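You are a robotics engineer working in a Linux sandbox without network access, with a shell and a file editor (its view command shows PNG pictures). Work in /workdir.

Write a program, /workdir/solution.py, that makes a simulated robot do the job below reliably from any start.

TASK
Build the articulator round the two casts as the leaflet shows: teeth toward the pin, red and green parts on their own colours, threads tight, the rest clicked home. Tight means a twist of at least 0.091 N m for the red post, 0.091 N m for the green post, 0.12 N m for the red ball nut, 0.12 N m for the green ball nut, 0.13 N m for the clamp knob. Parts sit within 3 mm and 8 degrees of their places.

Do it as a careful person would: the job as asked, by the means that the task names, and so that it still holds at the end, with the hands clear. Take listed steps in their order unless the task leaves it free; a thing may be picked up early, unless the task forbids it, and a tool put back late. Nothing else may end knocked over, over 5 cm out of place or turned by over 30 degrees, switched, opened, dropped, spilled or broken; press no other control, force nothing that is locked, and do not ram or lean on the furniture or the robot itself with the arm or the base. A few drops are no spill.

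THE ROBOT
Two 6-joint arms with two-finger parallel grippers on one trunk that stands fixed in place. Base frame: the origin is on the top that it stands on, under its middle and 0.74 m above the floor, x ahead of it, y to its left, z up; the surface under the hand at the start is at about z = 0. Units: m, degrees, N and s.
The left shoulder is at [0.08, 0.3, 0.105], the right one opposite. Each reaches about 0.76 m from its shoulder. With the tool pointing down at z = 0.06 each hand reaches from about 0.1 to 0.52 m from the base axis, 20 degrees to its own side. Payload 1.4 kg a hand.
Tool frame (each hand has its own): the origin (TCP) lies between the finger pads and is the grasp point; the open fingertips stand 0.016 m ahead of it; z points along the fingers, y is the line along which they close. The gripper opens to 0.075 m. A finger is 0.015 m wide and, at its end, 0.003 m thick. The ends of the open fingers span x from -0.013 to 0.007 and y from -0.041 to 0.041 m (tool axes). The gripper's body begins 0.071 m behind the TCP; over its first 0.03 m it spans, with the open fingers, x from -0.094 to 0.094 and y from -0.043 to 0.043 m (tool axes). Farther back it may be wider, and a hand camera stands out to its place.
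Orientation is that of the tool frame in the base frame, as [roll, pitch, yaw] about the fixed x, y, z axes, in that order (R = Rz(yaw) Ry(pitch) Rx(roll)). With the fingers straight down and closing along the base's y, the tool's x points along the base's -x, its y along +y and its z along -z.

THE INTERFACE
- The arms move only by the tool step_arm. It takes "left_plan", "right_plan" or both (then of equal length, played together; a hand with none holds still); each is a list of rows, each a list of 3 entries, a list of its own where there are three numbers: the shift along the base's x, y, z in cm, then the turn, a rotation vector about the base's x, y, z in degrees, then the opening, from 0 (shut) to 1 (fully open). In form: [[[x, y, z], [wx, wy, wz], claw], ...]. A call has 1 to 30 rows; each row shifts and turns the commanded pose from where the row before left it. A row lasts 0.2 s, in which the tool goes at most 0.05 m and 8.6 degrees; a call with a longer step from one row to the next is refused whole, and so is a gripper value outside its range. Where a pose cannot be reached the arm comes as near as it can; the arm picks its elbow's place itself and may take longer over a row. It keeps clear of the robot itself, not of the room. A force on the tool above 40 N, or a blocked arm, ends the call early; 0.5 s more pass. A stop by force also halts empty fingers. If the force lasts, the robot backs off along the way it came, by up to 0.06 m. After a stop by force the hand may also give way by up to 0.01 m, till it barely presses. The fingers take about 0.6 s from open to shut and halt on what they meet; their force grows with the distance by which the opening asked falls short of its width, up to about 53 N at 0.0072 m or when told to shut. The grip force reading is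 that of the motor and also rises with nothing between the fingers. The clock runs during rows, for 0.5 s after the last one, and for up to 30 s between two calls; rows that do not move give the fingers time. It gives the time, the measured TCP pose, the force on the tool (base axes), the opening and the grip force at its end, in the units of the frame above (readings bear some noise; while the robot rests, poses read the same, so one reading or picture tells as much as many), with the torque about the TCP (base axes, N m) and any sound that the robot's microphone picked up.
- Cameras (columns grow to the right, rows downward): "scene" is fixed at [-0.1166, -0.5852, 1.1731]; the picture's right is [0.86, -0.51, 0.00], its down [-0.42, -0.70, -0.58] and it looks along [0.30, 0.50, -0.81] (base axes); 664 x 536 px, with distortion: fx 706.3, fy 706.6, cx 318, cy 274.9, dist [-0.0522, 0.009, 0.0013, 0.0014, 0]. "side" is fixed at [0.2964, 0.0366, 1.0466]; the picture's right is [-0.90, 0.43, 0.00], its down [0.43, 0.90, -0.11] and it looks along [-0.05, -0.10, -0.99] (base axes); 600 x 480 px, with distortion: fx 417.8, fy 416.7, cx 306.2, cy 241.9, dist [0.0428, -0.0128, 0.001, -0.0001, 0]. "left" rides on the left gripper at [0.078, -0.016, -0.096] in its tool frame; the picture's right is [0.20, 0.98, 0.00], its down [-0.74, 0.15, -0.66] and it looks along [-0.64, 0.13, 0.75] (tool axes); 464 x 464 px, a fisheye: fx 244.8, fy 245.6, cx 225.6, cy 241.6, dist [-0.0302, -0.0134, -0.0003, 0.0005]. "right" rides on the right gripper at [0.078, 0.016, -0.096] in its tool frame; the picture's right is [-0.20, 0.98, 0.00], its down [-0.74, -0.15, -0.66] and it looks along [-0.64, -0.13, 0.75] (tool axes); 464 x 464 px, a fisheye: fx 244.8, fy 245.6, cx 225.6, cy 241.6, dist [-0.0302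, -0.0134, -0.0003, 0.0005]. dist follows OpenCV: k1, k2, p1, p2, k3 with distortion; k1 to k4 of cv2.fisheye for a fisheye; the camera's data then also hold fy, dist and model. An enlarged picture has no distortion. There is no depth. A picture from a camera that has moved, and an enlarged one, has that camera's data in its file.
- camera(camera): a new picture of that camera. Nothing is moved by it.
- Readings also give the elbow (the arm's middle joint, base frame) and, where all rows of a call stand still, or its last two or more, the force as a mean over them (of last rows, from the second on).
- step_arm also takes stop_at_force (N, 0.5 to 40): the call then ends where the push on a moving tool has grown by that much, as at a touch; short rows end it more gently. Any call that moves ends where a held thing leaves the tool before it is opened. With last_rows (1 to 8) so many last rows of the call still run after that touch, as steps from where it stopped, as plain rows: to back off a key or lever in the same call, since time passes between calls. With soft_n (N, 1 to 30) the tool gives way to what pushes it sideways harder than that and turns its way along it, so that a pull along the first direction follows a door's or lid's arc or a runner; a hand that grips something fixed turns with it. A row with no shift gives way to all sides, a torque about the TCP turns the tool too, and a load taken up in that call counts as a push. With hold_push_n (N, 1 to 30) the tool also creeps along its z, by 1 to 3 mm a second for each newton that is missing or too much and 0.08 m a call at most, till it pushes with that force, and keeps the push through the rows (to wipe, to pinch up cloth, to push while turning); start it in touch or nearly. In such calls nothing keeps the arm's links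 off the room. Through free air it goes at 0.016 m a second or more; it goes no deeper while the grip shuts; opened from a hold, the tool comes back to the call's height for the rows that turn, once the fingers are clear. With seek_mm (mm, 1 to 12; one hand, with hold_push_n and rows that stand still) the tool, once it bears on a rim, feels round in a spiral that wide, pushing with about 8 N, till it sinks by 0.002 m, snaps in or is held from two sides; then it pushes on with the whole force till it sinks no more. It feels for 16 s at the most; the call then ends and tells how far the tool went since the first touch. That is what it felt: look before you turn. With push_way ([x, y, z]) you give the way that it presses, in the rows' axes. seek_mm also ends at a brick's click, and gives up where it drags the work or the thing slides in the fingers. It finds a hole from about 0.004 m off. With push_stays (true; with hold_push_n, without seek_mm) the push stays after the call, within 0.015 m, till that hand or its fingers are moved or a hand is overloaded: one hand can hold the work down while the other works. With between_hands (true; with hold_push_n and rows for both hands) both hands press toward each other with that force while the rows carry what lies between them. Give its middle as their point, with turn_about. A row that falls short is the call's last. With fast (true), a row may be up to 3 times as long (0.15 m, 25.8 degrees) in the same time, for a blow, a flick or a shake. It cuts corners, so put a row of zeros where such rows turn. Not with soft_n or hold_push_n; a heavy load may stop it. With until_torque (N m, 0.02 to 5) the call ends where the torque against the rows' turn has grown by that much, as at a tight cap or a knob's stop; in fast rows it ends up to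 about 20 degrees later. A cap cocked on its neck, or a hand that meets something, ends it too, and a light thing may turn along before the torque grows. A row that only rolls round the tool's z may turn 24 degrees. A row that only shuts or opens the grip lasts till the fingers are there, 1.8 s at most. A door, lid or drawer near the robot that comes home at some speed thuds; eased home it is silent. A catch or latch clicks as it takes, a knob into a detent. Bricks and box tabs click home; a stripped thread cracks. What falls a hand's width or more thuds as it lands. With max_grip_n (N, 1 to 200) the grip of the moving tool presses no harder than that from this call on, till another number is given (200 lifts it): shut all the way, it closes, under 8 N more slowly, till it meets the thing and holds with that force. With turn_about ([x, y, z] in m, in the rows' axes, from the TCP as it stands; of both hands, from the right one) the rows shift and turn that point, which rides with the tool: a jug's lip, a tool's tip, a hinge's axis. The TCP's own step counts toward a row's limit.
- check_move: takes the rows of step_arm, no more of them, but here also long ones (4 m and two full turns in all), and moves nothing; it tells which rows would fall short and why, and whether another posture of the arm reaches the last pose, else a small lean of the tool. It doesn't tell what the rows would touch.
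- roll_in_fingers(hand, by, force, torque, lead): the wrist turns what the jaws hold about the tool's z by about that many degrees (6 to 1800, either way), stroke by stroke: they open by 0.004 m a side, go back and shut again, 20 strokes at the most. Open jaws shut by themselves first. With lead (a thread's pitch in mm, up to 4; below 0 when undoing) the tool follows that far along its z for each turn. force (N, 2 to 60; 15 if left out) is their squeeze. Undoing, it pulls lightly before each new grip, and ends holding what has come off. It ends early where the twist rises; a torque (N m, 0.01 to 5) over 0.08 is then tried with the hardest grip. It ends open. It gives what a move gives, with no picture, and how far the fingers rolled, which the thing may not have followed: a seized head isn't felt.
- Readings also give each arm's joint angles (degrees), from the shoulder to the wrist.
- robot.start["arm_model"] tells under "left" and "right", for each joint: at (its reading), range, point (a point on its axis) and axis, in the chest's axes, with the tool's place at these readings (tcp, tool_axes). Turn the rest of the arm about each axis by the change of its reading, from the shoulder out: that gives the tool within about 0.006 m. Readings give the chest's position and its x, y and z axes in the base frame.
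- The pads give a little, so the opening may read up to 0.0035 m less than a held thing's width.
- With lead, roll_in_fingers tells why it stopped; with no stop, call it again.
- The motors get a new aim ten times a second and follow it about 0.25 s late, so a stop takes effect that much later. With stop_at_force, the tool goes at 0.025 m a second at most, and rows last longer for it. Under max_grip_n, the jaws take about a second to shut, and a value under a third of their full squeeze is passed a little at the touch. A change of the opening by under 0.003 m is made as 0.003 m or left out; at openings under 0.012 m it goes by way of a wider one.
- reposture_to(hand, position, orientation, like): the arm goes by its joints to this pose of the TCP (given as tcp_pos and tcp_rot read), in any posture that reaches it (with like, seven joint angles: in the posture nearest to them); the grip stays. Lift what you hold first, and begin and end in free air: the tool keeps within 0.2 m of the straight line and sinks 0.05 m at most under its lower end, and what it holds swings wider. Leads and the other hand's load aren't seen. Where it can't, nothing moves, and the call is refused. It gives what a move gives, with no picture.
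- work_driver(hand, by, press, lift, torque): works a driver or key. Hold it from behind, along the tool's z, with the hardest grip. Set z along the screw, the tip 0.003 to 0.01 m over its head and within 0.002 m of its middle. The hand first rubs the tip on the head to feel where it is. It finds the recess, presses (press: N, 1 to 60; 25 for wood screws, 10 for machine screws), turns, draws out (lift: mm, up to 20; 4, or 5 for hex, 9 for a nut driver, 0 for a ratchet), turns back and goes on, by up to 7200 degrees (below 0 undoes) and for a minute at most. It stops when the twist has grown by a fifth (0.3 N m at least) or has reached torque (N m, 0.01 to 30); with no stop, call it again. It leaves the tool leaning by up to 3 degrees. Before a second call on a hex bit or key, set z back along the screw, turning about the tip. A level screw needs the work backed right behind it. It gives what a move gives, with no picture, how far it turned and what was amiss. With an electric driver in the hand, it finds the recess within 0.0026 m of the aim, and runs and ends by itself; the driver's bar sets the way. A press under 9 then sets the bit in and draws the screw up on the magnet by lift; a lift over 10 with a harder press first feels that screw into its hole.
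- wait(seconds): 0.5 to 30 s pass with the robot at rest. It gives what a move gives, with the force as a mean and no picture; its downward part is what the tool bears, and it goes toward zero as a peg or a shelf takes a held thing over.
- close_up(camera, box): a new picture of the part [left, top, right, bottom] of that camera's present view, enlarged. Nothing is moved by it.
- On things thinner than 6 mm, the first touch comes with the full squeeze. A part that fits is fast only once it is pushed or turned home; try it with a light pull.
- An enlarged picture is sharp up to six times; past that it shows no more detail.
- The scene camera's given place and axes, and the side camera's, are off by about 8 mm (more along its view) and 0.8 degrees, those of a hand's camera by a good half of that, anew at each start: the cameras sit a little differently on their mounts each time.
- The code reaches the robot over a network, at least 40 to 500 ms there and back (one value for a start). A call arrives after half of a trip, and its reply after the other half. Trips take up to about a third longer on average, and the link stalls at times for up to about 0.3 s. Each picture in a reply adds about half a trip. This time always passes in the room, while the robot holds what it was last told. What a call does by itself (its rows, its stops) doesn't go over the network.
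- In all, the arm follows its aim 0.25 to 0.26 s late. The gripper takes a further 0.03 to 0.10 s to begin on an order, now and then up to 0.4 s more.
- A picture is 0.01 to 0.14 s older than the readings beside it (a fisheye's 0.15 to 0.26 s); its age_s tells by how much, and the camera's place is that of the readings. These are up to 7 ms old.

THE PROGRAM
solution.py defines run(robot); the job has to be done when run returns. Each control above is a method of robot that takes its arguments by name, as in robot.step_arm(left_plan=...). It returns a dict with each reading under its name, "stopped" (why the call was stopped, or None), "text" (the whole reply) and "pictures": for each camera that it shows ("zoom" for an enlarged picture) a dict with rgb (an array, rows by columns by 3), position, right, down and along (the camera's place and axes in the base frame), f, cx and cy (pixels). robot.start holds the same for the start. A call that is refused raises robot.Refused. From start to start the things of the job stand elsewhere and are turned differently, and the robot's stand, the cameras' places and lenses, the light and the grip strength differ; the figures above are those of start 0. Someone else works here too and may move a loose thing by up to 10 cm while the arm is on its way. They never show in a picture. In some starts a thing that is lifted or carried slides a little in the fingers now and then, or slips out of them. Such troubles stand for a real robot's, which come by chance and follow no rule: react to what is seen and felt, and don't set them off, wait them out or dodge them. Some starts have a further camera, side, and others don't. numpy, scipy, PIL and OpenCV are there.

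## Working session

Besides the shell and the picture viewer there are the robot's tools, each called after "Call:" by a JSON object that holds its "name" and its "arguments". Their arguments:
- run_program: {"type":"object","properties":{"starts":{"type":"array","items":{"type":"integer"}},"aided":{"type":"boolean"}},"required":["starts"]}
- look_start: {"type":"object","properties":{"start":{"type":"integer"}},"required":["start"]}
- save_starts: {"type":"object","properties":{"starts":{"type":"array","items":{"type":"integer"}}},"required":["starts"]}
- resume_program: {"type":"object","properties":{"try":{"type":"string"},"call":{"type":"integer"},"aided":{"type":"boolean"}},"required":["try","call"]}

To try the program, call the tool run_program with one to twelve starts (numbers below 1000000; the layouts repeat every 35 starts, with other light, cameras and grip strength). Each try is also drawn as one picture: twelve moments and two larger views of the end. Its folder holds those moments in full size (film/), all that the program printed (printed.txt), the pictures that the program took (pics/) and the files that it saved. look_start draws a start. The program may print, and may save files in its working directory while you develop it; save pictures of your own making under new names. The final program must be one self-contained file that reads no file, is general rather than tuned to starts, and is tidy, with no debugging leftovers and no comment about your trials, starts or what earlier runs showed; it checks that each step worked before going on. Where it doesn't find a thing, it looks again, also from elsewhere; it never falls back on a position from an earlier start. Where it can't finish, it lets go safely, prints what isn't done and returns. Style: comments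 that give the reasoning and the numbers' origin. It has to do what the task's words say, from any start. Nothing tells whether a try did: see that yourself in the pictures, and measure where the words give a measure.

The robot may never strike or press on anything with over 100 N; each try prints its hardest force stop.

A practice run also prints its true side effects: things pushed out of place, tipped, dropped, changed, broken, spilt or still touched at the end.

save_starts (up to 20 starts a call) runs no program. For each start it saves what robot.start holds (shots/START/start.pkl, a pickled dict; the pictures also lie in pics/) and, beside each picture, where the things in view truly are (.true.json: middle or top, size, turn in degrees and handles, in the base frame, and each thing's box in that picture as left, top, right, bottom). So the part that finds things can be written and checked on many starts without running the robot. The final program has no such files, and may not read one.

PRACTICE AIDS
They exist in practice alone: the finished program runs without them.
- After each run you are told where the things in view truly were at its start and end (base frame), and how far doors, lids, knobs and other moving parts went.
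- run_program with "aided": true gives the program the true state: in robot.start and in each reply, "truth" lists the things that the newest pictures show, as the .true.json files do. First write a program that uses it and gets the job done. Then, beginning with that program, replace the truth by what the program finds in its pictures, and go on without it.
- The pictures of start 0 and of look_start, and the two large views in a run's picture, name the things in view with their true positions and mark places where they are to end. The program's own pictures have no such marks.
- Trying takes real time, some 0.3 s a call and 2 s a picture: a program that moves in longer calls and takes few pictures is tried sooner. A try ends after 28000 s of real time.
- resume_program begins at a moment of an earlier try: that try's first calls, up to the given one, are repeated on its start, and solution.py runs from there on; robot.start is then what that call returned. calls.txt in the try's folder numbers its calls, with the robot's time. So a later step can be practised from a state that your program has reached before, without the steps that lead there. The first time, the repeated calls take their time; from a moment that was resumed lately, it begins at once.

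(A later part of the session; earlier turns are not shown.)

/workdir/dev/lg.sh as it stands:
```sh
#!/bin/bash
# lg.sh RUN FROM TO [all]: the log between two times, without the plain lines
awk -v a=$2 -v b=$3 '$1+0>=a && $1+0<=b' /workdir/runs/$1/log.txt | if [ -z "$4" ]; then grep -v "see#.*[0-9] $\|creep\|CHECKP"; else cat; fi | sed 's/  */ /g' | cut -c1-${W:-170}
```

Call:
{"name": "run_program", "arguments": {"starts": [20,0,3,8,11,22], "aided": true}}

```text
start 20: the program ran to its end; ended at 583 s after 448 calls; force stops 0; side effects: none; picture: runs/028_start20/film.png
truly, at the start (base frame, m): lower articulator frame middle [0.218, -0.023, 0.014], turned -98.0 degrees; black mounting plate middle [0.148, 0.153, 0.007], turned 148.0 degrees; yellow lower cast middle [-0.014, 0.152, 0.017], turned -15.0 degrees; blue upper cast middle [0.24, -0.185, 0.021], turned 109.0 degrees; orange mounting plate middle [0.054, -0.137, 0.015], turned 156.0 degrees; cross bar middle [0.405, -0.06, 0.004], turned -12.0 degrees; upper articulator frame middle [0.337, 0.158, 0.01], turned -6.0 degrees; guide pin middle [0.364, -0.304, 0.061], turned -90.0 degrees; pin table middle [0.393, -0.031, 0.005], turned -119.0 degrees; red post middle [0.364, -0.136, 0.05], turned -90.0 degrees; green post middle [0.364, -0.178, 0.05], turned -90.0 degrees; red ball nut middle [0.459, -0.264, 0.009], turned 139.0 degrees; green ball nut middle [0.436, -0.171, 0.009], turned -177.0 degrees; clamp knob middle [0.151, -0.251, 0.007], turned 129.0 degrees; joint cap middle [0.238, -0.259, 0.006], turned 161.0 degrees; joint cap middle [0.406, -0.101, 0.006], turned 59.0 degrees
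truly, at the end (base frame, m): lower articulator frame middle [0.218, -0.023, 0.014], turned -98.0 degrees; black mounting plate middle [0.223, -0.023, 0.023], turned 82.0 degrees; yellow lower cast middle [0.222, -0.023, 0.041], turned -98.0 degrees; blue upper cast middle [0.24, -0.185, 0.021], turned 109.0 degrees; orange mounting plate middle [0.054, -0.137, 0.015], turned 156.0 degrees; cross bar middle [0.405, -0.06, 0.004], turned -12.0 degrees; upper articulator frame middle [0.337, 0.158, 0.01], turned -6.0 degrees; guide pin middle [0.364, -0.304, 0.061], turned -90.0 degrees; pin table middle [0.159, -0.014, 0.021], turned -142.0 degrees; red post middle [0.364, -0.136, 0.05], turned -90.0 degrees; green post middle [0.364, -0.178, 0.05], turned -90.0 degrees; red ball nut middle [0.459, -0.264, 0.009], turned 139.0 degrees; green ball nut middle [0.436, -0.171, 0.009], turned -177.0 degrees; clamp knob middle [0.151, -0.251, 0.007], turned 129.0 degrees; joint cap middle [0.238, -0.259, 0.006], turned 161.0 degrees; joint cap middle [0.406, -0.101, 0.006], turned 59.0 degrees
405 lower cast, attempt 1: the arm was stopped
529 lower cast, attempt 2: the lower cast is not home
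583 lower cast, attempt 3: the lower cast is not home
FAIL lower cast core.Setback: the lower cast could not be fitted

start 0: the program ran to its end; ended at 221 s after 169 calls; force stops 0; side effects: none; picture: runs/028_start0/film.png
truly, at the start (base frame, m): lower articulator frame middle [0.3, 0.13, 0.014], turned -90.0 degrees; black mounting plate middle [0.155, 0.236, 0.007], turned 43.0 degrees; yellow lower cast middle [0.26, 0.365, 0.017], turned 82.0 degrees; blue upper cast middle [0.12, -0.125, 0.021], turned -12.0 degrees; orange mounting plate middle [0.259, -0.059, 0.015], turned 162.0 degrees; cross bar middle [0.45, 0.133, 0.004], turned -153.0 degrees; upper articulator frame middle [0.392, 0.321, 0.01], turned -89.0 degrees; guide pin middle [0.387, -0.166, 0.061], turned -88.0 degrees; pin table middle [0.461, 0.216, 0.005], turned 112.0 degrees; red post middle [0.381, 0.002, 0.05], turned -88.0 degrees; green post middle [0.382, -0.04, 0.05], turned -88.0 degrees; red ball nut middle [0.416, 0.155, 0.009], turned -72.0 degrees; green ball nut middle [0.452, -0.232, 0.009], turned -77.0 degrees; clamp knob middle [0.266, 0.02, 0.007], turned 85.0 degrees; joint cap middle [0.311, -0.153, 0.011], turned -154.0 degrees; joint cap middle [0.155, 0.01, 0.006], turned 154.0 degrees
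truly, at the end (base frame, m): lower articulator frame middle [0.3, 0.13, 0.014], turned -90.0 degrees; black mounting plate middle [0.189, 0.196, 0.007], turned 46.0 degrees; yellow lower cast middle [0.26, 0.365, 0.017], turned 82.0 degrees; blue upper cast middle [0.12, -0.125, 0.021], turned -12.0 degrees; orange mounting plate middle [0.259, -0.059, 0.015], turned 162.0 degrees; cross bar middle [0.45, 0.133, 0.004], turned -153.0 degrees; upper articulator frame middle [0.392, 0.321, 0.01], turned -89.0 degrees; guide pin middle [0.387, -0.166, 0.061], turned -88.0 degrees; pin table middle [0.461, 0.216, 0.005], turned 112.0 degrees; red post middle [0.381, 0.002, 0.05], turned -88.0 degrees; green post middle [0.382, -0.04, 0.05], turned -88.0 degrees; red ball nut middle [0.416, 0.155, 0.009], turned -72.0 degrees; green ball nut middle [0.452, -0.232, 0.009], turned -77.0 degrees; clamp knob middle [0.266, 0.02, 0.007], turned 85.0 degrees; joint cap middle [0.311, -0.153, 0.011], turned -154.0 degrees; joint cap middle [0.155, 0.01, 0.006], turned 154.0 degrees
193 black plate, attempt 1: the arm was stopped
207 black plate, attempt 2: the arm was stopped
221 black plate, attempt 3: the black plate is not where it was
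FAIL black plate core.Setback: the black plate could not be fitted

start 3: the program ran to its end; ended at 644 s after 572 calls; force stops 0; side effects: ar plate low is still touched; picture: runs/028_start3/film.png
truly, at the start (base frame, m): lower articulator frame middle [0.3, -0.27, 0.014], turned -90.0 degrees; black mounting plate middle [0.29, -0.057, 0.007], turned -69.0 degrees; yellow lower cast middle [0.066, -0.127, 0.017], turned -172.0 degrees; blue upper cast middle [0.281, -0.447, 0.021], turned 52.0 degrees; orange mounting plate middle [0.146, -0.409, 0.015], turned 168.0 degrees; cross bar middle [0.482, -0.296, 0.004], turned 67.0 degrees; upper articulator frame middle [0.426, -0.123, 0.01], turned 96.0 degrees; guide pin middle [0.414, -0.554, 0.061], turned -90.0 degrees; pin table middle [0.059, -0.468, 0.005], turned -50.0 degrees; red post middle [0.414, -0.386, 0.05], turned -90.0 degrees; green post middle [0.414, -0.428, 0.05], turned -90.0 degrees; red ball nut middle [0.454, -0.281, 0.008], turned 171.0 degrees; green ball nut middle [0.404, -0.333, 0.009], turned -159.0 degrees; clamp knob middle [0.453, -0.318, 0.01], turned 66.0 degrees; joint cap middle [0.473, -0.608, 0.006], turned 54.0 degrees; joint cap middle [0.49, -0.436, 0.006], turned 45.0 degrees
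truly, at the end (base frame, m): lower articulator frame middle [0.3, -0.27, 0.014], turned -90.0 degrees; black mounting plate middle [0.304, -0.274, 0.06], turned -90.0 degrees; yellow lower cast middle [0.066, -0.127, 0.017], turned -172.0 degrees; blue upper cast middle [0.281, -0.447, 0.021], turned 52.0 degrees; orange mounting plate middle [0.146, -0.409, 0.015], turned 168.0 degrees; cross bar middle [0.482, -0.296, 0.004], turned 67.0 degrees; upper articulator frame middle [0.426, -0.123, 0.01], turned 96.0 degrees; guide pin middle [0.414, -0.554, 0.061], turned -90.0 degrees; pin table middle [0.059, -0.468, 0.005], turned -50.0 degrees; red post middle [0.414, -0.386, 0.05], turned -90.0 degrees; green post middle [0.414, -0.428, 0.05], turned -90.0 degrees; red ball nut middle [0.454, -0.281, 0.008], turned 171.0 degrees; green ball nut middle [0.404, -0.333, 0.009], turned -159.0 degrees; clamp knob middle [0.453, -0.318, 0.01], turned 66.0 degrees; joint cap middle [0.473, -0.608, 0.006], turned 54.0 degrees; joint cap middle [0.49, -0.436, 0.006], turned 45.0 degrees
425 black plate, attempt 1: the black plate cannot be made out in the fingers
630 black plate, attempt 2: the black plate does not go on
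644 black plate, attempt 3: there is no room to put the black plate down
FAIL black plate core.Setback: the black plate could not be fitted

start 8: the program ran to its end; ended at 1200 s after 1053 calls; force stops 0; side effects: none; picture: runs/028_start8/film.png
truly, at the start (base frame, m): lower articulator frame middle [0.281, 0.135, 0.014], turned -90.0 degrees; black mounting plate middle [0.079, 0.129, 0.007], turned -104.0 degrees; yellow lower cast middle [0.234, 0.336, 0.017], turned -5.0 degrees; blue upper cast middle [0.135, -0.136, 0.021], turned -22.0 degrees; orange mounting plate middle [0.219, 0.007, 0.015], turned -152.0 degrees; cross bar middle [0.452, 0.122, 0.004], turned -60.0 degrees; upper articulator frame middle [0.359, 0.298, 0.01], turned -178.0 degrees; guide pin middle [0.414, -0.154, 0.061], turned -90.0 degrees; pin table middle [0.471, 0.043, 0.005], turned -129.0 degrees; red post middle [0.414, 0.014, 0.05], turned -90.0 degrees; green post middle [0.414, -0.028, 0.05], turned -90.0 degrees; red ball nut middle [0.372, -0.112, 0.019], turned 123.0 degrees; green ball nut middle [0.311, -0.089, 0.009], turned 98.0 degrees; clamp knob middle [0.445, 0.15, 0.015], turned 23.0 degrees; joint cap middle [0.471, -0.149, 0.006], turned -100.0 degrees; joint cap middle [0.319, -0.017, 0.006], turned -55.0 degrees
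truly, at the end (base frame, m): lower articulator frame middle [0.278, 0.133, 0.014], turned -89.0 degrees; black mounting plate middle [0.283, 0.134, 0.023], turned -89.0 degrees; yellow lower cast middle [0.282, 0.134, 0.041], turned -89.0 degrees; blue upper cast middle [0.135, -0.136, 0.021], turned -22.0 degrees; orange mounting plate middle [0.219, 0.007, 0.015], turned -152.0 degrees; cross bar middle [0.452, 0.122, 0.004], turned -60.0 degrees; upper articulator frame middle [0.359, 0.298, 0.01], turned -178.0 degrees; guide pin middle [0.414, -0.154, 0.061], turned -90.0 degrees; pin table middle [0.219, 0.132, 0.021], turned 87.0 degrees; red post middle [0.414, 0.014, 0.05], turned -90.0 degrees; green post middle [0.414, -0.028, 0.05], turned -90.0 degrees; red ball nut middle [0.372, -0.112, 0.019], turned 123.0 degrees; green ball nut middle [0.311, -0.089, 0.009], turned 98.0 degrees; clamp knob middle [0.445, 0.15, 0.015], turned 23.0 degrees; joint cap middle [0.471, -0.149, 0.006], turned -100.0 degrees; joint cap middle [0.319, -0.017, 0.006], turned -55.0 degrees
388 black plate, attempt 1: the black plate does not go on
502 black plate, attempt 2: the black plate is not home
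632 pin table, attempt 1: the pin table does not sit on its pegs
997 lower cast, attempt 1: the lower cast does not go on
1137 lower cast, attempt 2: the lower cast is not home
1200 lower cast, attempt 3: the lower cast is not home
FAIL lower cast core.Setback: the lower cast could not be fitted

start 11: the program ran to its end; ended at 194 s after 159 calls; force stops 0; side effects: none; picture: runs/028_start11/film.png
truly, at the start (base frame, m): lower articulator frame middle [0.31, -0.08, 0.014], turned -84.0 degrees; black mounting plate middle [0.212, 0.137, 0.007], turned 6.0 degrees; yellow lower cast middle [0.088, 0.136, 0.017], turned 16.0 degrees; blue upper cast middle [0.285, -0.221, 0.021], turned -173.0 degrees; orange mounting plate middle [0.207, -0.242, 0.015], turned -82.0 degrees; cross bar middle [0.459, -0.012, 0.004], turned -46.0 degrees; upper articulator frame middle [0.402, 0.2, 0.01], turned -1.0 degrees; guide pin middle [0.414, -0.354, 0.061], turned -90.0 degrees; pin table middle [0.456, 0.013, 0.01], turned 14.0 degrees; red post middle [0.414, -0.186, 0.05], turned -90.0 degrees; green post middle [0.414, -0.228, 0.05], turned -90.0 degrees; red ball nut middle [0.466, -0.251, 0.009], turned 94.0 degrees; green ball nut middle [0.322, -0.327, 0.009], turned -40.0 degrees; clamp knob middle [0.313, 0.076, 0.007], turned -84.0 degrees; joint cap middle [0.569, -0.361, 0.006], turned -178.0 degrees; joint cap middle [0.488, -0.158, 0.006], turned 12.0 degrees
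truly, at the end (base frame, m): lower articulator frame middle [0.31, -0.08, 0.014], turned -84.0 degrees; black mounting plate middle [0.243, 0.089, 0.007], turned 8.0 degrees; yellow lower cast middle [0.088, 0.136, 0.017], turned 16.0 degrees; blue upper cast middle [0.285, -0.221, 0.021], turned -173.0 degrees; orange mounting plate middle [0.207, -0.242, 0.015], turned -82.0 degrees; cross bar middle [0.459, -0.012, 0.004], turned -46.0 degrees; upper articulator frame middle [0.402, 0.2, 0.01], turned -1.0 degrees; guide pin middle [0.414, -0.354, 0.061], turned -90.0 degrees; pin table middle [0.456, 0.013, 0.01], turned 14.0 degrees; red post middle [0.414, -0.186, 0.05], turned -90.0 degrees; green post middle [0.414, -0.228, 0.05], turned -90.0 degrees; red ball nut middle [0.466, -0.251, 0.009], turned 94.0 degrees; green ball nut middle [0.322, -0.327, 0.009], turned -40.0 degrees; clamp knob middle [0.313, 0.076, 0.007], turned -84.0 degrees; joint cap middle [0.569, -0.361, 0.006], turned -178.0 degrees; joint cap middle [0.488, -0.158, 0.006], turned 12.0 degrees
184 black plate, attempt 1: the black plate is not where it was
FAIL black plate TypeError: list indices must be integers or slices, not numpy.bool

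start 22: the program ran to its end; ended at 775 s after 582 calls; force stops 0; side effects: none; picture: runs/028_start22/film.png
truly, at the start (base frame, m): lower articulator frame middle [0.309, 0.132, 0.014], turned -87.0 degrees; black mounting plate middle [0.206, 0.256, 0.007], turned -119.0 degrees; yellow lower cast middle [0.159, 0.403, 0.017], turned 111.0 degrees; blue upper cast middle [0.082, -0.081, 0.021], turned 62.0 degrees; orange mounting plate middle [0.255, -0.026, 0.015], turned -90.0 degrees; cross bar middle [0.488, -0.037, 0.004], turned 97.0 degrees; upper articulator frame middle [0.361, 0.318, 0.01], turned -93.0 degrees; guide pin middle [0.414, -0.154, 0.061], turned -90.0 degrees; pin table middle [0.444, -0.105, 0.01], turned -68.0 degrees; red post middle [0.414, 0.014, 0.05], turned -90.0 degrees; green post middle [0.414, -0.028, 0.05], turned -90.0 degrees; red ball nut middle [0.447, 0.051, 0.009], turned 174.0 degrees; green ball nut middle [0.491, -0.205, 0.009], turned 68.0 degrees; clamp knob middle [0.134, 0.104, 0.007], turned -139.0 degrees; joint cap middle [0.288, -0.094, 0.006], turned -160.0 degrees; joint cap middle [0.467, 0.153, 0.006], turned -98.0 degrees
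truly, at the end (base frame, m): lower articulator frame middle [0.309, 0.132, 0.014], turned -87.0 degrees; black mounting plate middle [0.314, 0.132, 0.023], turned 93.0 degrees; yellow lower cast middle [0.314, 0.132, 0.041], turned -87.0 degrees; blue upper cast middle [0.082, -0.081, 0.021], turned 62.0 degrees; orange mounting plate middle [0.255, -0.026, 0.015], turned -90.0 degrees; cross bar middle [0.488, -0.037, 0.004], turned 97.0 degrees; upper articulator frame middle [0.361, 0.318, 0.01], turned -93.0 degrees; guide pin middle [0.414, -0.154, 0.061], turned -90.0 degrees; pin table middle [0.25, 0.129, 0.021], turned -6.0 degrees; red post middle [0.414, 0.014, 0.05], turned -90.0 degrees; green post middle [0.414, -0.028, 0.05], turned -90.0 degrees; red ball nut middle [0.447, 0.051, 0.009], turned 174.0 degrees; green ball nut middle [0.491, -0.205, 0.009], turned 68.0 degrees; clamp knob middle [0.134, 0.104, 0.007], turned -139.0 degrees; joint cap middle [0.288, -0.094, 0.006], turned -160.0 degrees; joint cap middle [0.467, 0.153, 0.006], turned -98.0 degrees
303 black plate, attempt 1: the black plate is not home
658 lower cast, attempt 1: the lower cast is not home
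719 lower cast, attempt 2: the lower cast is not home
774 lower cast, attempt 3: the lower cast is not home
FAIL lower cast core.Setback: the lower cast could not be fitted
```

```bash
cd /workdir; echo $PYTHONPATH; W=150 dev/lg.sh 028_start20 0 410 all | grep -v "CHECKP" | tail -n +2 | cut -c1-150 | head -150
```

```text
 10.2 admit side upper cast 0.68 at [237.8 -181.0 21.0]
 10.2 admit side pin table 0.34 at [142.9 156.2 11.9]
 10.2 admit side cross bar 0.91 at [400.4 -58.6 4.1]
 10.2 admit side red post 0.70 at [365.2 -137.2 39.5]
 10.2 admit side green post 0.38 at [365.2 -179.4 39.5]
 10.2 admit side support pin 0.55 at [366.3 25.9 6.5]
 10.2 admit side green ball nut 0.63 at [433.8 -170.4 8.8]
 10.2 admit side pin table 0.69 at [391.5 -30.0 5.0]
 10.2 admit side joint cap 0.82 at [403.9 -100.4 5.4]
 10.2 admit side upper frame 0.33 at [335.4 158.4 10.6]
 10.2 admit side upper frame 0.43 at [336.6 159.6 10.1]
 10.2 admit side clamp knob 0.80 at [149.0 -248.6 7.0]
 10.2 admit side joint cap 0.82 at [235.3 -255.5 5.4]
 10.2 admit side rack 0.61 at [337.1 -216.5 20.6]
 10.2 admit side guide pin 0.38 at [361.1 -300.8 61.9]
 10.2 admit side red ball nut 0.68 at [456.9 -261.6 8.8]
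 10.2 admit side orange plate 0.79 at [52.6 -133.1 15.1]
 10.2 admit side lower cast 0.50 at [-14.4 156.0 16.3]
 10.2 admit scene joint cap 0.39 at [311.5 -603.5 11.4]
 89.7 admit left upper frame 0.46 at [343.5 139.5 11.4]
 97.2 admit left joint cap 0.50 at [595.7 99.1 5.4]
 105.9 admit left lower frame 0.55 at [220.3 -26.3 12.3]
 110.3 admit left black plate 0.45 at [145.4 155.9 6.8]
 154.7 admit right guide pin 0.52 at [357.2 -304.4 62.6]
 159.0 admit right upper cast 0.48 at [234.5 -187.3 21.1]
 159.0 admit right joint cap 0.44 at [230.0 -260.7 10.2]
 159.0 admit right joint cap 0.60 at [230.2 -260.9 10.0]
 159.0 admit right joint cap 0.76 at [232.8 -260.7 5.4]
 182.7 SURVEY off [-6.5 -0.2 -0.1] rack 0.69; lower frame 0.60; upper frame 0.65; cross bar 0.68; lower cast 0.54; upper cast 0.57; orange plate 0.45;
 182.7 ===== black plate
 182.7 plan black plate left final=True tilt 1>0 take[0.0 0.0 1.6] q[-54 -8 137 51 1 -21]>[-68 30 88 62 0 31] 0.3s
 189.9 travel = left p[142.4 156.1 53.9] F[2.1 1.1 3.5] Mz-0.07 w60.1
 189.9 see#1 le black plate 0.78 su0.4 d[0.6 0.1 -0.3] 0.4 
 189.9 pick black plate
 191.8 see#2 le black plate 0.73 su0.6 d[1.1 -0.4 0.5] 0.5 
 195.7 creep = [0.0 0.0 0.0 -0.8 -0.7 -0.6]
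 195.7 see#3 le black plate 0.76 su0.3 d[0.1 0.5 -0.4] 0.0 
 195.7 close_in = J2 1.46 rest [-0.1 0.2 0.0] tilt 0.4 p[146.9 152.9 21.6] F[-0.9 1.4 -1.1] Mz-0.05 w60.1
 198.6 creep = [0.0 1.5 0.0 0.0 0.0 0.0]
 200.1 grasp = p[146.0 154.9 17.3] F[0.6 -2.5 -0.2] Mz0.00 w49.1
 201.8 see#4 le black plate 0.75 su0.4 d[0.9 -0.2 -0.2] 0.3 
 201.8 mate black plate
 205.4 travel = left p[217.2 -24.7 62.6] F[-2.5 6.4 -2.2] Mz0.13 w49.1
 205.4 see#5 le black plate 0.74 su0.1 d[0.0 -0.1 -0.3] 0.2 
 205.4 see#6 le lower frame 0.67 su1.6 d[-0.4 1.6 4.8] 0.5 
 214.8 see#7 ri lower frame 0.64 su0.8 d[-1.9 0.0 1.4] 0.7 
 214.8 witnesses = ['right', 'left'] eye [-243.5 -256.2 158.7] q[109 -32 130 77 7 33]
 214.8 see#8 ri lower frame 0.72 su0.3 d[-0.1 0.1 0.4] 0.2 
 214.8 see#9 ri black plate 0.63 su0.9 d[-1.3 -0.7 -2.6] 0.2 
 214.8 see#10 le lower frame 0.45 su1.3 d[2.0 -0.7 -0.1] 0.2 
 214.8 see#11 le black plate 0.70 su1.2 d[-0.8 0.5 -0.2] 0.1 
 214.8 see_seat = [2 2] h 14.3 off [-1.1 2.3] sd [0.2 0.2 0.2] tilt 0.7
 216.5 see#12 ri lower frame 0.75 su0.6 d[0.2 1.0 0.1] 0.2 
 216.5 see#13 ri black plate - su0.9 d[1.2 0.4 1.9] 0.3 REJ
 216.5 see#14 le lower frame 0.52 su0.8 d[-1.6 -0.3 -0.6] 0.4 
 216.5 see#15 le black plate 0.71 su0.4 d[-0.1 0.5 0.8] 0.2 
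 216.5 see_seat = [1 2] h 11.9 off [0.6 -1.9] sd [0.2 0.7 1.1] tilt 0.4
 218.7 creep = [0.0 0.0 0.0 0.2 -0.0 0.1]
 218.7 see#16 ri lower frame 0.75 su0.2 d[0.2 0.3 0.1] 0.0 
 218.7 see#17 ri black plate - su0.3 d[0.5 -0.5 -0.4] 0.1 REJ
 218.7 see#18 le lower frame 0.49 su0.6 d[0.8 0.8 -0.3] 0.3 
 218.7 see#19 le black plate 0.73 su0.3 d[-0.1 0.4 0.6] 0.2 
 218.7 see_seat = [1 2] h 13.2 off [0.4 -1.3] sd [0.2 0.7 1.3] tilt 0.5
 218.7 close_in = J2 1.04 rest [0.1 -0.0 0.0] tilt 0.7 p[215.9 -28.0 46.3] F[-1.7 1.6 -2.2] Mz0.01 w49.1
 221.4 sink = p[214.7 -26.5 34.2] F[-2.6 5.0 5.1] Mz-0.02 w49.1
 221.4 see#20 ri lower frame 0.76 su0.3 d[0.1 0.5 0.1] 0.1 
 221.4 see#21 ri black plate 0.45 su0.2 d[0.3 -0.5 -0.1] 0.3 
 221.4 see#22 le lower frame 0.51 su0.6 d[-0.6 -0.5 0.2] 0.2 
 221.4 see#23 le black plate 0.69 su0.4 d[-0.2 0.3 -0.1] 0.4 
 221.4 see_seat = [2 2] h 0.5 off [-0.6 0.4] sd [0.1 0.2 0.2] tilt 1.5
 221.4 TRUE black plate rel [-0.7 -0.0 24.0] yaw -180 tilt 2 z [16.0 31.0] frame [218.0 -23.0] -98.0
 230.2 press = click False p[214.8 -25.7 34.0] F[-0.6 1.8 -0.3] Mz0.00 w49.1
 232.7 see#24 ri lower frame 0.77 su0.9 d[0.9 1.4 0.1] 0.2 
 232.7 see#25 ri black plate 0.52 su0.4 d[-0.1 -0.2 -0.7] 0.9 
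 232.7 see#26 le lower frame 0.44 su0.7 d[-0.8 -1.8 0.5] 0.2 
 232.7 see#27 le black plate 0.61 su1.7 d[-2.0 -0.5 0.6] 1.4 
 232.7 see_seat = [2 2] h 0.3 off [-1.2 0.8] sd [0.1 0.1 0.2] tilt 1.7
 241.4 TRUE black plate rel [-0.7 -0.0 23.0] yaw -180 tilt 0 z [16.0 29.0] frame [218.0 -23.0] -98.0
 241.4 leave = h 0.3
 241.4 push_home black plate
 257.2 travel = right p[214.5 -26.9 66.7] F[-0.1 -3.0 2.3] Mz-0.11 w68.0
 257.2 see#28 ri lower frame 0.69 su1.4 d[-6.0 -4.6 -0.5] 1.4 
 259.2 see#29 ri lower frame 0.66 su1.5 d[0.3 0.1 0.0] 0.2 
 261.2 creep = [0.0 0.0 0.0 -0.2 -0.1 -0.2]
 261.2 see#30 ri lower frame 0.66 su1.3 d[-0.1 -0.2 0.4] 0.3 
 261.2 close_in = J2 0.75 rest [-0.6 0.4 -0.2] tilt 0.6 p[211.8 -30.5 36.5] F[-0.2 -1.9 -0.9] Mz-0.02 w68.0
 263.2 creep = [0.0 0.7 0.0 0.0 0.0 0.0]
 264.7 grasp = p[211.7 -31.2 33.3] F[-0.2 -2.1 0.4] Mz0.01 w57.2
 264.7 TRUE black plate rel [-0.7 -0.0 23.0] yaw -180 tilt 0 z [16.0 29.0] frame [218.0 -23.0] -98.0
 272.9 press = click False p[212.1 -31.1 33.4] F[-1.7 -2.1 0.2] Mz0.01 w57.2
 281.7 see#31 le lower frame 0.54 su1.0 d[4.7 2.8 -0.2] 0.6 
 281.7 witnesses = ['left', 'right'] eye [-194.7 220.1 59.0] q[-98 -43 151 50 -45 -52]
 281.7 see#32 le lower frame 0.53 su0.5 d[-0.7 1.1 0.1] 0.2 
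 281.7 see#33 le black plate 0.72 su0.3 d[-0.7 0.5 0.0] 0.3 
 281.7 see#34 ri lower frame 0.83 su1.7 d[-0.5 -4.5 -0.6] 0.7 
 281.7 see#35 ri black plate 0.56 su0.8 d[0.7 -1.0 -0.2] 0.3 
 281.7 see_seat = [2 2] h 0.2 off [0.3 0.2] sd [0.2 0.1 0.1] tilt 0.0
 288.0 TRUE black plate rel [-0.7 -0.0 23.0] yaw -180 tilt 0 z [16.0 29.0] frame [218.0 -23.0] -98.0
 288.0 leave = h 0.2
 288.0 ===== pin table
 288.0 plan pin table right final=True tilt 0>0 take[-0.0 0.0 2.7] q[ 44 42 71 67 0 -50]>[ 72 18 105 57 0 -1] 0.8s
 292.8 travel = right p[388.2 -33.7 54.3] F[-9.7 -7.4 -3.3] Mz0.04 w38.1
 292.8 see#36 ri pin table 0.78 su1.7 d[-2.5 -7.6 -1.7] 0.4 
 292.8 pick pin table
 294.7 see#37 ri pin table 0.80 su0.8 d[0.8 1.1 1.4] 0.4 
 297.8 creep = [0.0 0.0 0.0 0.3 0.2 -0.3]
 297.8 see#38 ri pin table 0.80 su0.9 d[-2.1 0.6 -0.5] 0.3 
 297.8 close_in = J2 0.42 rest [0.1 0.5 -0.1] tilt 0.7 p[384.7 -40.0 21.2] F[1.2 1.5 0.4] Mz-0.01 w38.1
 300.6 creep = [0.0 0.4 0.0 0.0 0.0 0.0]
 301.6 grasp = p[383.4 -40.3 16.6] F[-2.5 -3.3 0.2] Mz0.04 w26.8
 303.4 see#39 ri pin table 0.72 su0.2 d[-0.2 0.5 -0.0] 0.7 
 303.4 mate pin table
 306.6 travel = right p[149.6 -16.6 64.3] F[0.1 0.8 3.7] Mz0.06 w26.8
 306.6 see#40 ri pin table 0.77 su0.3 d[0.2 0.1 -0.3] 0.5 
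 306.6 see#41 ri lower frame 0.66 su0.5 d[-2.1 1.0 -0.1] 0.1 
 319.3 see#42 le lower frame 0.57 su1.4 d[1.2 2.0 -0.5] 1.0 
 319.3 witnesses = ['left', 'right'] eye [251.9 234.9 76.5] q[-20 -1 121 34 43 102]
 319.3 see#43 le lower frame 0.63 su0.8 d[-0.4 -0.4 0.1] 0.6 
 319.3 see#44 le pin table 0.64 su0.7 d[-1.7 2.4 -1.7] 0.9 
 319.3 see#45 ri lower frame 0.52 su1.4 d[0.5 -0.3 1.6] 0.4 
 319.3 see#46 ri pin table 0.78 su1.0 d[0.8 -0.3 -0.6] 1.3 
 319.3 see_seat = [2 2] h 16.7 off [-0.3 -0.2] sd [0.1 0.1 0.1] tilt 0.5
 321.3 see#47 le lower frame 0.63 su0.8 d[-0.0 -0.4 -0.0] 0.1 
 321.3 see#48 le pin table 0.74 su0.6 d[-0.8 0.7 1.1] 0.5 
 321.3 see#49 ri lower frame 0.53 su0.7 d[-0.2 -1.0 0.1] 0.2 
 321.3 see#50 ri pin table 0.79 su0.6 d[0.1 -0.5 -0.4] 0.5 
 321.3 see_seat = [2 2] h 11.6 off [0.3 1.5] sd [0.1 0.1 0.1] tilt 0.1
 321.3 close_in = J2 1.16 rest [0.2 0.1 -0.0] tilt 0.1 p[150.9 -16.6 44.3] F[-0.9 0.9 2.5] Mz-0.08 w26.8
 324.1 sink = p[149.9 -18.4 34.4] F[-1.9 -5.2 4.8] Mz0.01 w26.8
 324.1 see#51 le lower frame 0.66 su0.9 d[0.0 -1.0 -0.0] 0.1 
 324.1 see#52 le pin table 0.53 su0.2 d[0.2 -0.1 -0.2] 0.3 
 324.1 see#53 ri lower frame 0.50 su1.9 d[-1.2 0.3 0.7] 0.2 
 324.1 see#54 ri pin table 0.80 su0.8 d[0.5 -0.3 -0.5] 0.5 
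 324.1 see_seat = [2 2] h 1.6 off [0.0 -0.5] sd [0.1 0.1 0.1] tilt 1.8
 324.1 TRUE pin table rel [-0.8 -63.7 22.0] yaw -43 tilt 2 z [17.0 28.0] frame [218.0 -23.0] -98.0
 328.3 >> heard: snap
 332.8 press = click False p[150.1 -18.7 33.9] F[-1.4 -2.5 -1.1] Mz0.04 w26.8
 335.2 see#55 le lower frame 0.66 su1.4 d[-0.0 -2.0 0.0] 0.1 
 335.2 see#56 le pin table 0.63 su0.7 d[0.5 -0.1 -1.3] 1.6 
 335.2 see#57 ri lower frame 0.51 su2.3 d[-0.5 1.2 1.8] 0.3 
 335.2 see#58 ri pin table 0.81 su0.7 d[1.3 0.6 -0.4] 0.2 
 335.2 see_seat = [2 2] h 0.5 off [-0.1 0.1] sd [0.1 0.1 0.1] tilt 0.3
 343.3 TRUE pin table rel [-0.7 -64.7 21.0] yaw -44 tilt 0 z [16.0 26.0] frame [218.0 -23.0] -98.0
 343.3 leave = h 0.5
 343.3 push_home pin table
 345.8 travel = right p[150.8 -19.0 68.3] F[1.2 8.2 2.0] Mz0.07 w37.8
 345.8 see#59 ri lower frame 0.65 su0.9 d[1.9 1.1 0.3] 0.4 
 347.9 see#60 ri lower frame 0.67 su0.8 d[-1.6 0.1 -0.0] 0.3 
 352.8 creep = [0.0 0.0 0.0 -0.2 -0.6 -0.5]
 352.8 see#61 ri lower frame 0.67 su0.9 d[-0.2 0.6 0.4] 0.2 
```

```bash
cd /workdir; for s in 20 0 3 8 11 22; do echo == $s; grep -h ">>\|press =\|TRUE\|=====\|SETBACK" runs/028_start$s/log.txt | sed 's/  */ /g; s/frame \[.*//' | cut -c1-210; done
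```

```text
== 20
 182.7 ===== black plate
 221.4 TRUE black plate rel [-0.7 -0.0 24.0] yaw -180 tilt 2 z [16.0 31.0] 
 230.2 press = click False p[214.8 -25.7 34.0] F[-0.6 1.8 -0.3] Mz0.00 w49.1
 241.4 TRUE black plate rel [-0.7 -0.0 23.0] yaw -180 tilt 0 z [16.0 29.0] 
 264.7 TRUE black plate rel [-0.7 -0.0 23.0] yaw -180 tilt 0 z [16.0 29.0] 
 272.9 press = click False p[212.1 -31.1 33.4] F[-1.7 -2.1 0.2] Mz0.01 w57.2
 288.0 TRUE black plate rel [-0.7 -0.0 23.0] yaw -180 tilt 0 z [16.0 29.0] 
 288.0 ===== pin table
 324.1 TRUE pin table rel [-0.8 -63.7 22.0] yaw -43 tilt 2 z [17.0 28.0] 
 328.3 >> heard: snap
 332.8 press = click False p[150.1 -18.7 33.9] F[-1.4 -2.5 -1.1] Mz0.04 w26.8
 343.3 TRUE pin table rel [-0.7 -64.7 21.0] yaw -44 tilt 0 z [16.0 26.0] 
 355.8 TRUE pin table rel [-0.7 -64.7 21.0] yaw -44 tilt 0 z [16.0 26.0] 
 364.0 press = click False p[150.6 -18.5 32.4] F[0.1 0.5 0.3] Mz0.00 w27.1
 390.8 TRUE pin table rel [-0.7 -64.7 21.0] yaw -44 tilt 0 z [16.0 26.0] 
 390.8 ===== lower cast
 404.3 >> left hand out of reach, approached as far as the arm can: row 5 (row 5: the arm would meet the robot's body; short by 0.006 m and 0.0 degrees)
 405.1 SETBACK lower cast, attempt 1: the arm was stopped
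 426.6 >> the left forearm leant on something, up to 5 N
 474.8 TRUE lower cast rel [-0.6 -1.0 42.0] yaw -1 tilt 3 z [24.0 60.0] 
 483.6 press = click False p[215.3 -25.8 42.1] F[0.1 -0.5 -0.2] Mz0.01 w52.8
 492.0 TRUE lower cast rel [0.4 -0.9 41.0] yaw -1 tilt 0 z [24.0 57.0] 
 503.5 TRUE lower cast rel [-0.6 -1.0 41.0] yaw 0 tilt 0 z [24.0 57.0] 
 511.8 press = click False p[220.2 -29.6 34.4] F[-1.1 -0.7 -0.4] Mz-0.03 w58.3
 528.6 TRUE lower cast rel [-0.6 -1.0 41.0] yaw 0 tilt 0 z [24.0 57.0] 
 528.6 SETBACK lower cast, attempt 2: the lower cast is not home
 558.1 TRUE lower cast rel [-0.6 -1.0 41.0] yaw 0 tilt 0 z [24.0 57.0] 
 566.5 press = click False p[220.9 -28.9 34.4] F[0.7 1.3 0.1] Mz-0.09 w58.3
 582.8 TRUE lower cast rel [-0.6 -1.0 41.0] yaw 0 tilt 0 z [24.0 57.0] 
 582.8 SETBACK lower cast, attempt 3: the lower cast is not home
== 0
 185.7 ===== black plate
 192.3 >> left hand out of reach, approached as far as the arm can: row 15 (row 15: the arm would meet the robot's body; short by 0.011 m and 2.0 degrees)
 193.3 SETBACK black plate, attempt 1: the arm was stopped
 205.7 >> left hand out of reach, approached as far as the arm can: row 16 (row 16: the arm would meet the robot's body; short by 0.003 m and 1.0 degrees)
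 206.8 SETBACK black plate, attempt 2: the arm was stopped
 220.8 SETBACK black plate, attempt 3: the black plate is not where it was
== 3
 205.0 ===== black plate
 425.0 SETBACK black plate, attempt 1: the black plate cannot be made out in the fingers
 630.1 SETBACK black plate, attempt 2: the black plate does not go on
 643.5 SETBACK black plate, attempt 3: there is no room to put the black plate down
== 8
 164.7 ===== black plate
 387.7 SETBACK black plate, attempt 1: the black plate does not go on
 433.3 TRUE black plate rel [0.0 -0.0 24.0] yaw 0 tilt 2 z [16.0 32.0] 
 444.1 press = click False p[274.0 136.2 33.7] F[-1.5 0.5 2.6] Mz0.04 w57.0
 455.6 TRUE black plate rel [0.0 -0.0 23.0] yaw 0 tilt 0 z [16.0 29.0] 
 470.7 TRUE black plate rel [0.0 -0.0 23.0] yaw 1 tilt 0 z [16.0 29.0] 
 480.5 press = click False p[273.2 137.0 34.2] F[-1.0 2.2 -0.1] Mz0.01 w57.0
 502.2 TRUE black plate rel [0.0 -0.0 23.0] yaw 1 tilt 0 z [16.0 29.0] 
 502.2 SETBACK black plate, attempt 2: the black plate is not home
 528.0 TRUE black plate rel [-1.0 -0.0 23.0] yaw 0 tilt 1 z [16.0 30.0] 
 537.7 press = click False p[273.5 134.6 32.5] F[-3.3 2.8 0.5] Mz-0.03 w57.0
 559.4 TRUE black plate rel [0.0 -0.0 23.0] yaw 0 tilt 0 z [16.0 29.0] 
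 559.4 ===== pin table
 617.7 TRUE pin table rel [-0.0 -64.0 22.0] yaw 179 tilt 3 z [16.0 28.0] 
 622.0 >> heard: snap
 625.5 >> left hand out of reach, approached as far as the arm can: row 1 (row 1: the arm would meet the other arm; short by 0.004 m and 0.0 degrees)
 629.0 press = click False p[211.0 135.4 33.5] F[2.8 -3.1 1.1] Mz0.04 w26.4
 631.8 SETBACK pin table, attempt 1: the pin table does not sit on its pegs
 684.6 >> heard: pop
 709.2 TRUE pin table rel [-0.0 -64.0 22.0] yaw 175 tilt 1 z [17.0 28.0] 
 713.4 >> heard: snap
 717.6 >> stops so far: 1
 717.6 >> stopped in row 3 (right hand): the arm was blocked; the commanded pose is now the measured one
 719.2 >> stops so far: 1
 720.1 >> stops so far: 1
 720.1 press = click False p[206.6 133.5 32.2] F[-0.6 -2.7 1.3] Mz-0.03 w26.7
 721.2 >> stops so far: 1
 722.9 >> stops so far: 1
 729.8 >> stops so far: 1
 729.8 TRUE pin table rel [-0.0 -64.0 21.0] yaw 175 tilt 0 z [16.0 26.0] 
 737.8 >> stops so far: 1
 740.5 >> stops so far: 1
 746.0 >> stops so far: 1
 748.2 >> stops so far: 1
 749.8 >> stops so far: 1
 750.7 >> stops so far: 1
 752.3 >> stops so far: 1
 753.2 >> stops so far: 1
 754.7 >> stops so far: 1
 755.9 >> stops so far: 1
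 757.0 >> stops so far: 1
 758.1 >> stops so far: 1
 759.0 >> stops so far: 1
 760.1 >> stops so far: 1
 760.1 TRUE pin table rel [-0.0 -64.0 21.0] yaw 175 tilt 0 z [16.0 26.0] 
 762.1 >> stops so far: 1
 763.4 >> stops so far: 1
 764.8 >> stops so far: 1
 766.1 >> stops so far: 1
 767.4 >> stops so far: 1
 769.0 >> stops so far: 1
 769.9 >> stops so far: 1
 769.9 press = click False p[207.8 130.9 32.9] F[1.6 1.1 0.1] Mz0.04 w26.5
 771.0 >> stops so far: 1
 772.7 >> stops so far: 1
 780.3 >> stops so far: 1
 788.6 >> stops so far: 1
 789.5 >> stops so far: 1
 789.5 TRUE pin table rel [-0.0 -64.0 21.0] yaw 176 tilt 0 z [16.0 26.0] 
 789.5 ===== lower cast
 793.6 >> stops so far: 1
 796.1 >> stops so far: 1
 797.6 >> stops so far: 1
 798.5 >> stops so far: 1
 800.0 >> stops so far: 1
 800.9 >> stops so far: 1
 802.6 >> stops so far: 1
 804.5 >> stops so far: 1
 808.8 >> stops so far: 1
 811.2 >> stops so far: 1
 820.0 >> stops so far: 1
 821.4 >> stops so far: 1
 824.3 >> stops so far: 1
 826.5 >> stops so far: 1
 827.7 >> stops so far: 1
 828.8 >> stops so far: 1
 829.7 >> stops so far: 1
 832.0 >> stops so far: 1
 832.9 >> stops so far: 1
 835.2 >> stops so far: 1
 836.1 >> stops so far: 1
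 838.4 >> stops so far: 1
 839.5 >> stops so far: 1
 840.4 >> stops so far: 1
 844.2 >> stops so far: 1
 846.7 >> stops so far: 1
 848.5 >> stops so far: 1
 850.9 >> stops so far: 1
 853.2 >> stops so far: 1
 854.4 >> stops so far: 1
 855.3 >> stops so far: 1
 857.5 >> stops so far: 1
 858.6 >> stops so far: 1
 859.8 >> stops so far: 1
 860.7 >> stops so far: 1
 863.0 >> stops so far: 1
 864.1 >> stops so far: 1
 865.0 >> stops so far: 1
 868.9 >> stops so far: 1
 871.5 >> stops so far: 1
 873.6 >> stops so far: 1
 875.9 >> stops so far: 1
 877.0 >> stops so far: 1
 878.1 >> stops so far: 1
 879.2 >> stops so far: 1
 880.2 >> stops so far: 1
 882.5 >> stops so far: 1
 883.4 >> stops so far: 1
 885.7 >> stops so far: 1
 886.9 >> stops so far: 1
 887.8 >> stops so far: 1
 891.3 >> stops so far: 1
 893.7 >> stops so far: 1
 895.4 >> stops so far: 1
 897.7 >> stops so far: 1
 898.6 >> stops so far: 1
 900.9 >> stops so far: 1
 901.8 >> stops so far: 1
 904.1 >> stops so far: 1
 905.2 >> stops so far: 1
 906.3 >> stops so far: 1
 907.5 >> stops so far: 1
 908.4 >> stops so far: 1
 910.6 >> stops so far: 1
 911.5 >> stops so far: 1
 915.1 >> stops so far: 1
 917.7 >> stops so far: 1
 919.4 >> stops so far: 1
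 921.6 >> stops so far: 1
 922.8 >> stops so far: 1
 923.9 >> stops so far: 1
 925.0 >> stops so far: 1
 926.0 >> stops so far: 1
 928.2 >> stops so far: 1
 929.1 >> stops so far: 1
 931.4 >> stops so far: 1
 932.5 >> stops so far: 1
 933.4 >> stops so far: 1
 935.7 >> stops so far: 1
 936.7 >> stops so far: 1
 940.3 >> stops so far: 1
 942.7 >> stops so far: 1
 944.4 >> stops so far: 1
 946.6 >> stops so far: 1
 947.8 >> stops so far: 1
 948.9 >> stops so far: 1
 950.1 >> stops so far: 1
 951.0 >> stops so far: 1
 953.2 >> stops so far: 1
 954.3 >> stops so far: 1
 955.3 >> stops so far: 1
 957.5 >> stops so far: 1
 958.4 >> stops so far: 1
 960.7 >> stops so far: 1
 961.8 >> stops so far: 1
 962.9 >> stops so far: 1
 964.0 >> stops so far: 1
 965.0 >> stops so far: 1
 968.6 >> stops so far: 1
 971.0 >> stops so far: 1
 972.7 >> stops so far: 1
 975.1 >> stops so far: 1
 976.1 >> stops so far: 1
 978.2 >> stops so far: 1
 979.4 >> stops so far: 1
 980.5 >> stops so far: 1
 981.4 >> stops so far: 1
 983.8 >> stops so far: 1
 984.9 >> stops so far: 1
 986.0 >> stops so far: 1
 987.1 >> stops so far: 1
 988.0 >> stops so far: 1
 990.2 >> stops so far: 1
 991.1 >> stops so far: 1
 994.7 >> stops so far: 1
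 997.1 >> stops so far: 1
 997.1 SETBACK lower cast, attempt 1: the lower cast does not go on
 998.5 >> stops so far: 1
 999.4 >> stops so far: 1
1001.1 >> stops so far: 1
1008.0 >> stops so far: 1
1009.1 >> stops so far: 1
1010.6 >> stops so far: 1
1013.2 >> stops so far: 1
1021.1 >> stops so far: 1
1022.0 >> stops so far: 1
1025.1 >> stops so far: 1
1027.3 >> stops so far: 1
1028.4 >> stops so far: 1
1029.5 >> stops so far: 1
1030.7 >> stops so far: 1
1031.6 >> stops so far: 1
1033.8 >> stops so far: 1
1034.9 >> stops so far: 1
1036.0 >> stops so far: 1
1037.1 >> stops so far: 1
1038.1 >> stops so far: 1
1040.2 >> stops so far: 1
1041.3 >> stops so far: 1
1042.5 >> stops so far: 1
1043.6 >> stops so far: 1
1044.5 >> stops so far: 1
1046.7 >> stops so far: 1
1047.8 >> stops so far: 1
1048.9 >> stops so far: 1
1050.0 >> stops so far: 1
1051.0 >> stops so far: 1
1054.1 >> stops so far: 1
1054.1 TRUE lower cast rel [0.1 -0.0 41.0] yaw 0 tilt 1 z [24.0 59.0] 
1057.1 >> stops so far: 1
1058.5 >> stops so far: 1
1059.8 >> stops so far: 1
1061.1 >> stops so far: 1
1062.4 >> stops so far: 1
1064.0 >> stops so far: 1
1064.9 >> stops so far: 1
1064.9 press = click False p[272.7 131.9 43.8] F[0.0 0.5 -0.8] Mz-0.02 w52.9
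1066.0 >> stops so far: 1
1068.0 >> stops so far: 1
1076.0 >> stops so far: 1
1077.1 >> stops so far: 1
1077.1 TRUE lower cast rel [0.1 -0.0 41.0] yaw 0 tilt 0 z [24.0 57.0] 
1082.2 >> stops so far: 1
1085.0 >> stops so far: 1
1086.6 >> stops so far: 1
1087.6 >> stops so far: 1
1089.2 >> stops so far: 1
1090.3 >> stops so far: 1
1091.6 >> stops so far: 1
1092.7 >> stops so far: 1
1093.7 >> stops so far: 1
1095.5 >> stops so far: 1
1097.4 >> stops so far: 1
1099.0 >> stops so far: 1
1100.1 >> stops so far: 1
1101.2 >> stops so far: 1
1102.4 >> stops so far: 1
1103.3 >> stops so far: 1
1104.9 >> stops so far: 1
1104.9 TRUE lower cast rel [-0.9 -1.0 41.0] yaw 0 tilt 0 z [24.0 57.0] 
1106.9 >> stops so far: 1
1108.2 >> stops so far: 1
1109.5 >> stops so far: 1
1110.8 >> stops so far: 1
1112.2 >> stops so far: 1
1113.9 >> stops so far: 1
1114.8 >> stops so far: 1
1114.8 press = click False p[274.7 138.1 35.1] F[2.5 -1.9 0.0] Mz0.00 w58.3
1115.9 >> stops so far: 1
1118.1 >> stops so far: 1
1125.6 >> stops so far: 1
1127.2 >> stops so far: 1
1135.6 >> stops so far: 1
1137.0 >> stops so far: 1
1137.0 TRUE lower cast rel [-0.9 -1.0 41.0] yaw 0 tilt 0 z [24.0 57.0] 
1137.0 SETBACK lower cast, attempt 2: the lower cast is not home
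1138.6 >> stops so far: 1
1139.5 >> stops so far: 1
1144.2 >> stops so far: 1
1149.1 >> stops so far: 1
1151.9 >> stops so far: 1
1153.5 >> stops so far: 1
1154.4 >> stops so far: 1
1156.0 >> stops so far: 1
1157.2 >> stops so far: 1
1158.3 >> stops so far: 1
1159.4 >> stops so far: 1
1160.4 >> stops so far: 1
1162.0 >> stops so far: 1
1163.1 >> stops so far: 1
1164.2 >> stops so far: 1
1165.3 >> stops so far: 1
1166.3 >> stops so far: 1
1167.9 >> stops so far: 1
1167.9 TRUE lower cast rel [-0.9 -1.0 41.0] yaw 0 tilt 0 z [24.0 57.0] 
1169.9 >> stops so far: 1
1171.2 >> stops so far: 1
1172.5 >> stops so far: 1
1173.8 >> stops so far: 1
1175.2 >> stops so far: 1
1176.7 >> stops so far: 1
1177.6 >> stops so far: 1
1177.6 press = click False p[275.7 137.7 34.4] F[1.4 -1.5 0.1] Mz-0.11 w58.3
1178.8 >> stops so far: 1
1180.9 >> stops so far: 1
1188.5 >> stops so far: 1
1190.0 >> stops so far: 1
1198.3 >> stops so far: 1
1199.7 >> stops so far: 1
1199.7 TRUE lower cast rel [-0.9 -1.0 41.0] yaw 0 tilt 0 z [24.0 57.0] 
1199.7 SETBACK lower cast, attempt 3: the lower cast is not home
== 11
 175.6 ===== black plate
 184.3 SETBACK black plate, attempt 1: the black plate is not where it was
== 22
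 170.6 ===== black plate
 231.0 TRUE black plate rel [-0.7 0.0 23.0] yaw -180 tilt 2 z [16.0 31.0] 
 241.8 press = click False p[310.1 132.9 36.1] F[-0.2 1.3 -0.9] Mz-0.03 w48.9
 253.0 TRUE black plate rel [-0.7 0.0 23.0] yaw 179 tilt 0 z [16.0 29.0] 
 271.7 TRUE black plate rel [-0.7 0.0 23.0] yaw 179 tilt 0 z [16.0 29.0] 
 281.6 press = click False p[310.4 129.6 34.4] F[-3.7 2.8 0.3] Mz-0.03 w56.9
 302.9 TRUE black plate rel [0.3 -0.0 23.0] yaw 179 tilt 0 z [16.0 29.0] 
 302.9 SETBACK black plate, attempt 1: the black plate is not home
 333.2 TRUE black plate rel [-0.7 0.0 23.0] yaw -180 tilt 0 z [16.0 29.0] 
 343.0 press = click False p[310.3 129.6 33.0] F[1.5 -0.8 0.4] Mz-0.02 w56.9
 364.2 TRUE black plate rel [-0.7 0.0 23.0] yaw -180 tilt 0 z [16.0 29.0] 
 364.2 ===== pin table
 434.4 >> heard: snap
 447.9 TRUE pin table rel [-0.1 -64.1 21.0] yaw 80 tilt 0 z [16.0 26.0] 
 482.1 TRUE pin table rel [-0.1 -64.1 21.0] yaw 80 tilt 0 z [16.0 26.0] 
 491.9 press = click False p[243.3 125.1 32.8] F[-1.1 4.2 -2.3] Mz0.00 w26.6
 514.2 TRUE pin table rel [-0.1 -64.1 21.0] yaw 81 tilt 0 z [16.0 26.0] 
 514.2 ===== lower cast
 585.1 TRUE lower cast rel [-0.8 -1.0 42.0] yaw 0 tilt 3 z [24.0 61.0] 
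 595.9 press = click False p[311.2 128.7 42.1] F[2.2 -0.2 0.5] Mz-0.02 w52.8
 608.4 TRUE lower cast rel [-0.8 -1.0 41.0] yaw 0 tilt 0 z [24.0 57.0] 
 625.4 TRUE lower cast rel [-0.8 -1.0 41.0] yaw 0 tilt 0 z [24.0 57.0] 
 635.1 press = click False p[316.9 131.0 33.8] F[0.0 0.7 0.2] Mz0.00 w58.3
 658.3 TRUE lower cast rel [-0.8 -1.0 41.0] yaw 0 tilt 0 z [24.0 57.0] 
 658.3 SETBACK lower cast, attempt 1: the lower cast is not home
 686.0 TRUE lower cast rel [-0.8 -1.0 41.0] yaw 0 tilt 0 z [24.0 57.0] 
 695.8 press = click False p[315.2 129.5 33.8] F[1.4 -1.5 0.2] Mz-0.04 w58.3
 719.2 TRUE lower cast rel [-0.7 0.0 41.0] yaw 0 tilt 0 z [24.0 57.0] 
 719.2 SETBACK lower cast, attempt 2: the lower cast is not home
 740.8 TRUE lower cast rel [0.3 -0.0 41.0] yaw 0 tilt 0 z [24.0 57.0] 
 750.5 press = click False p[315.2 127.6 33.5] F[-1.1 1.4 -0.5] Mz0.03 w58.3
 773.9 TRUE lower cast rel [0.3 -0.0 41.0] yaw 0 tilt 0 z [24.0 57.0] 
 773.9 SETBACK lower cast, attempt 3: the lower cast is not home
```

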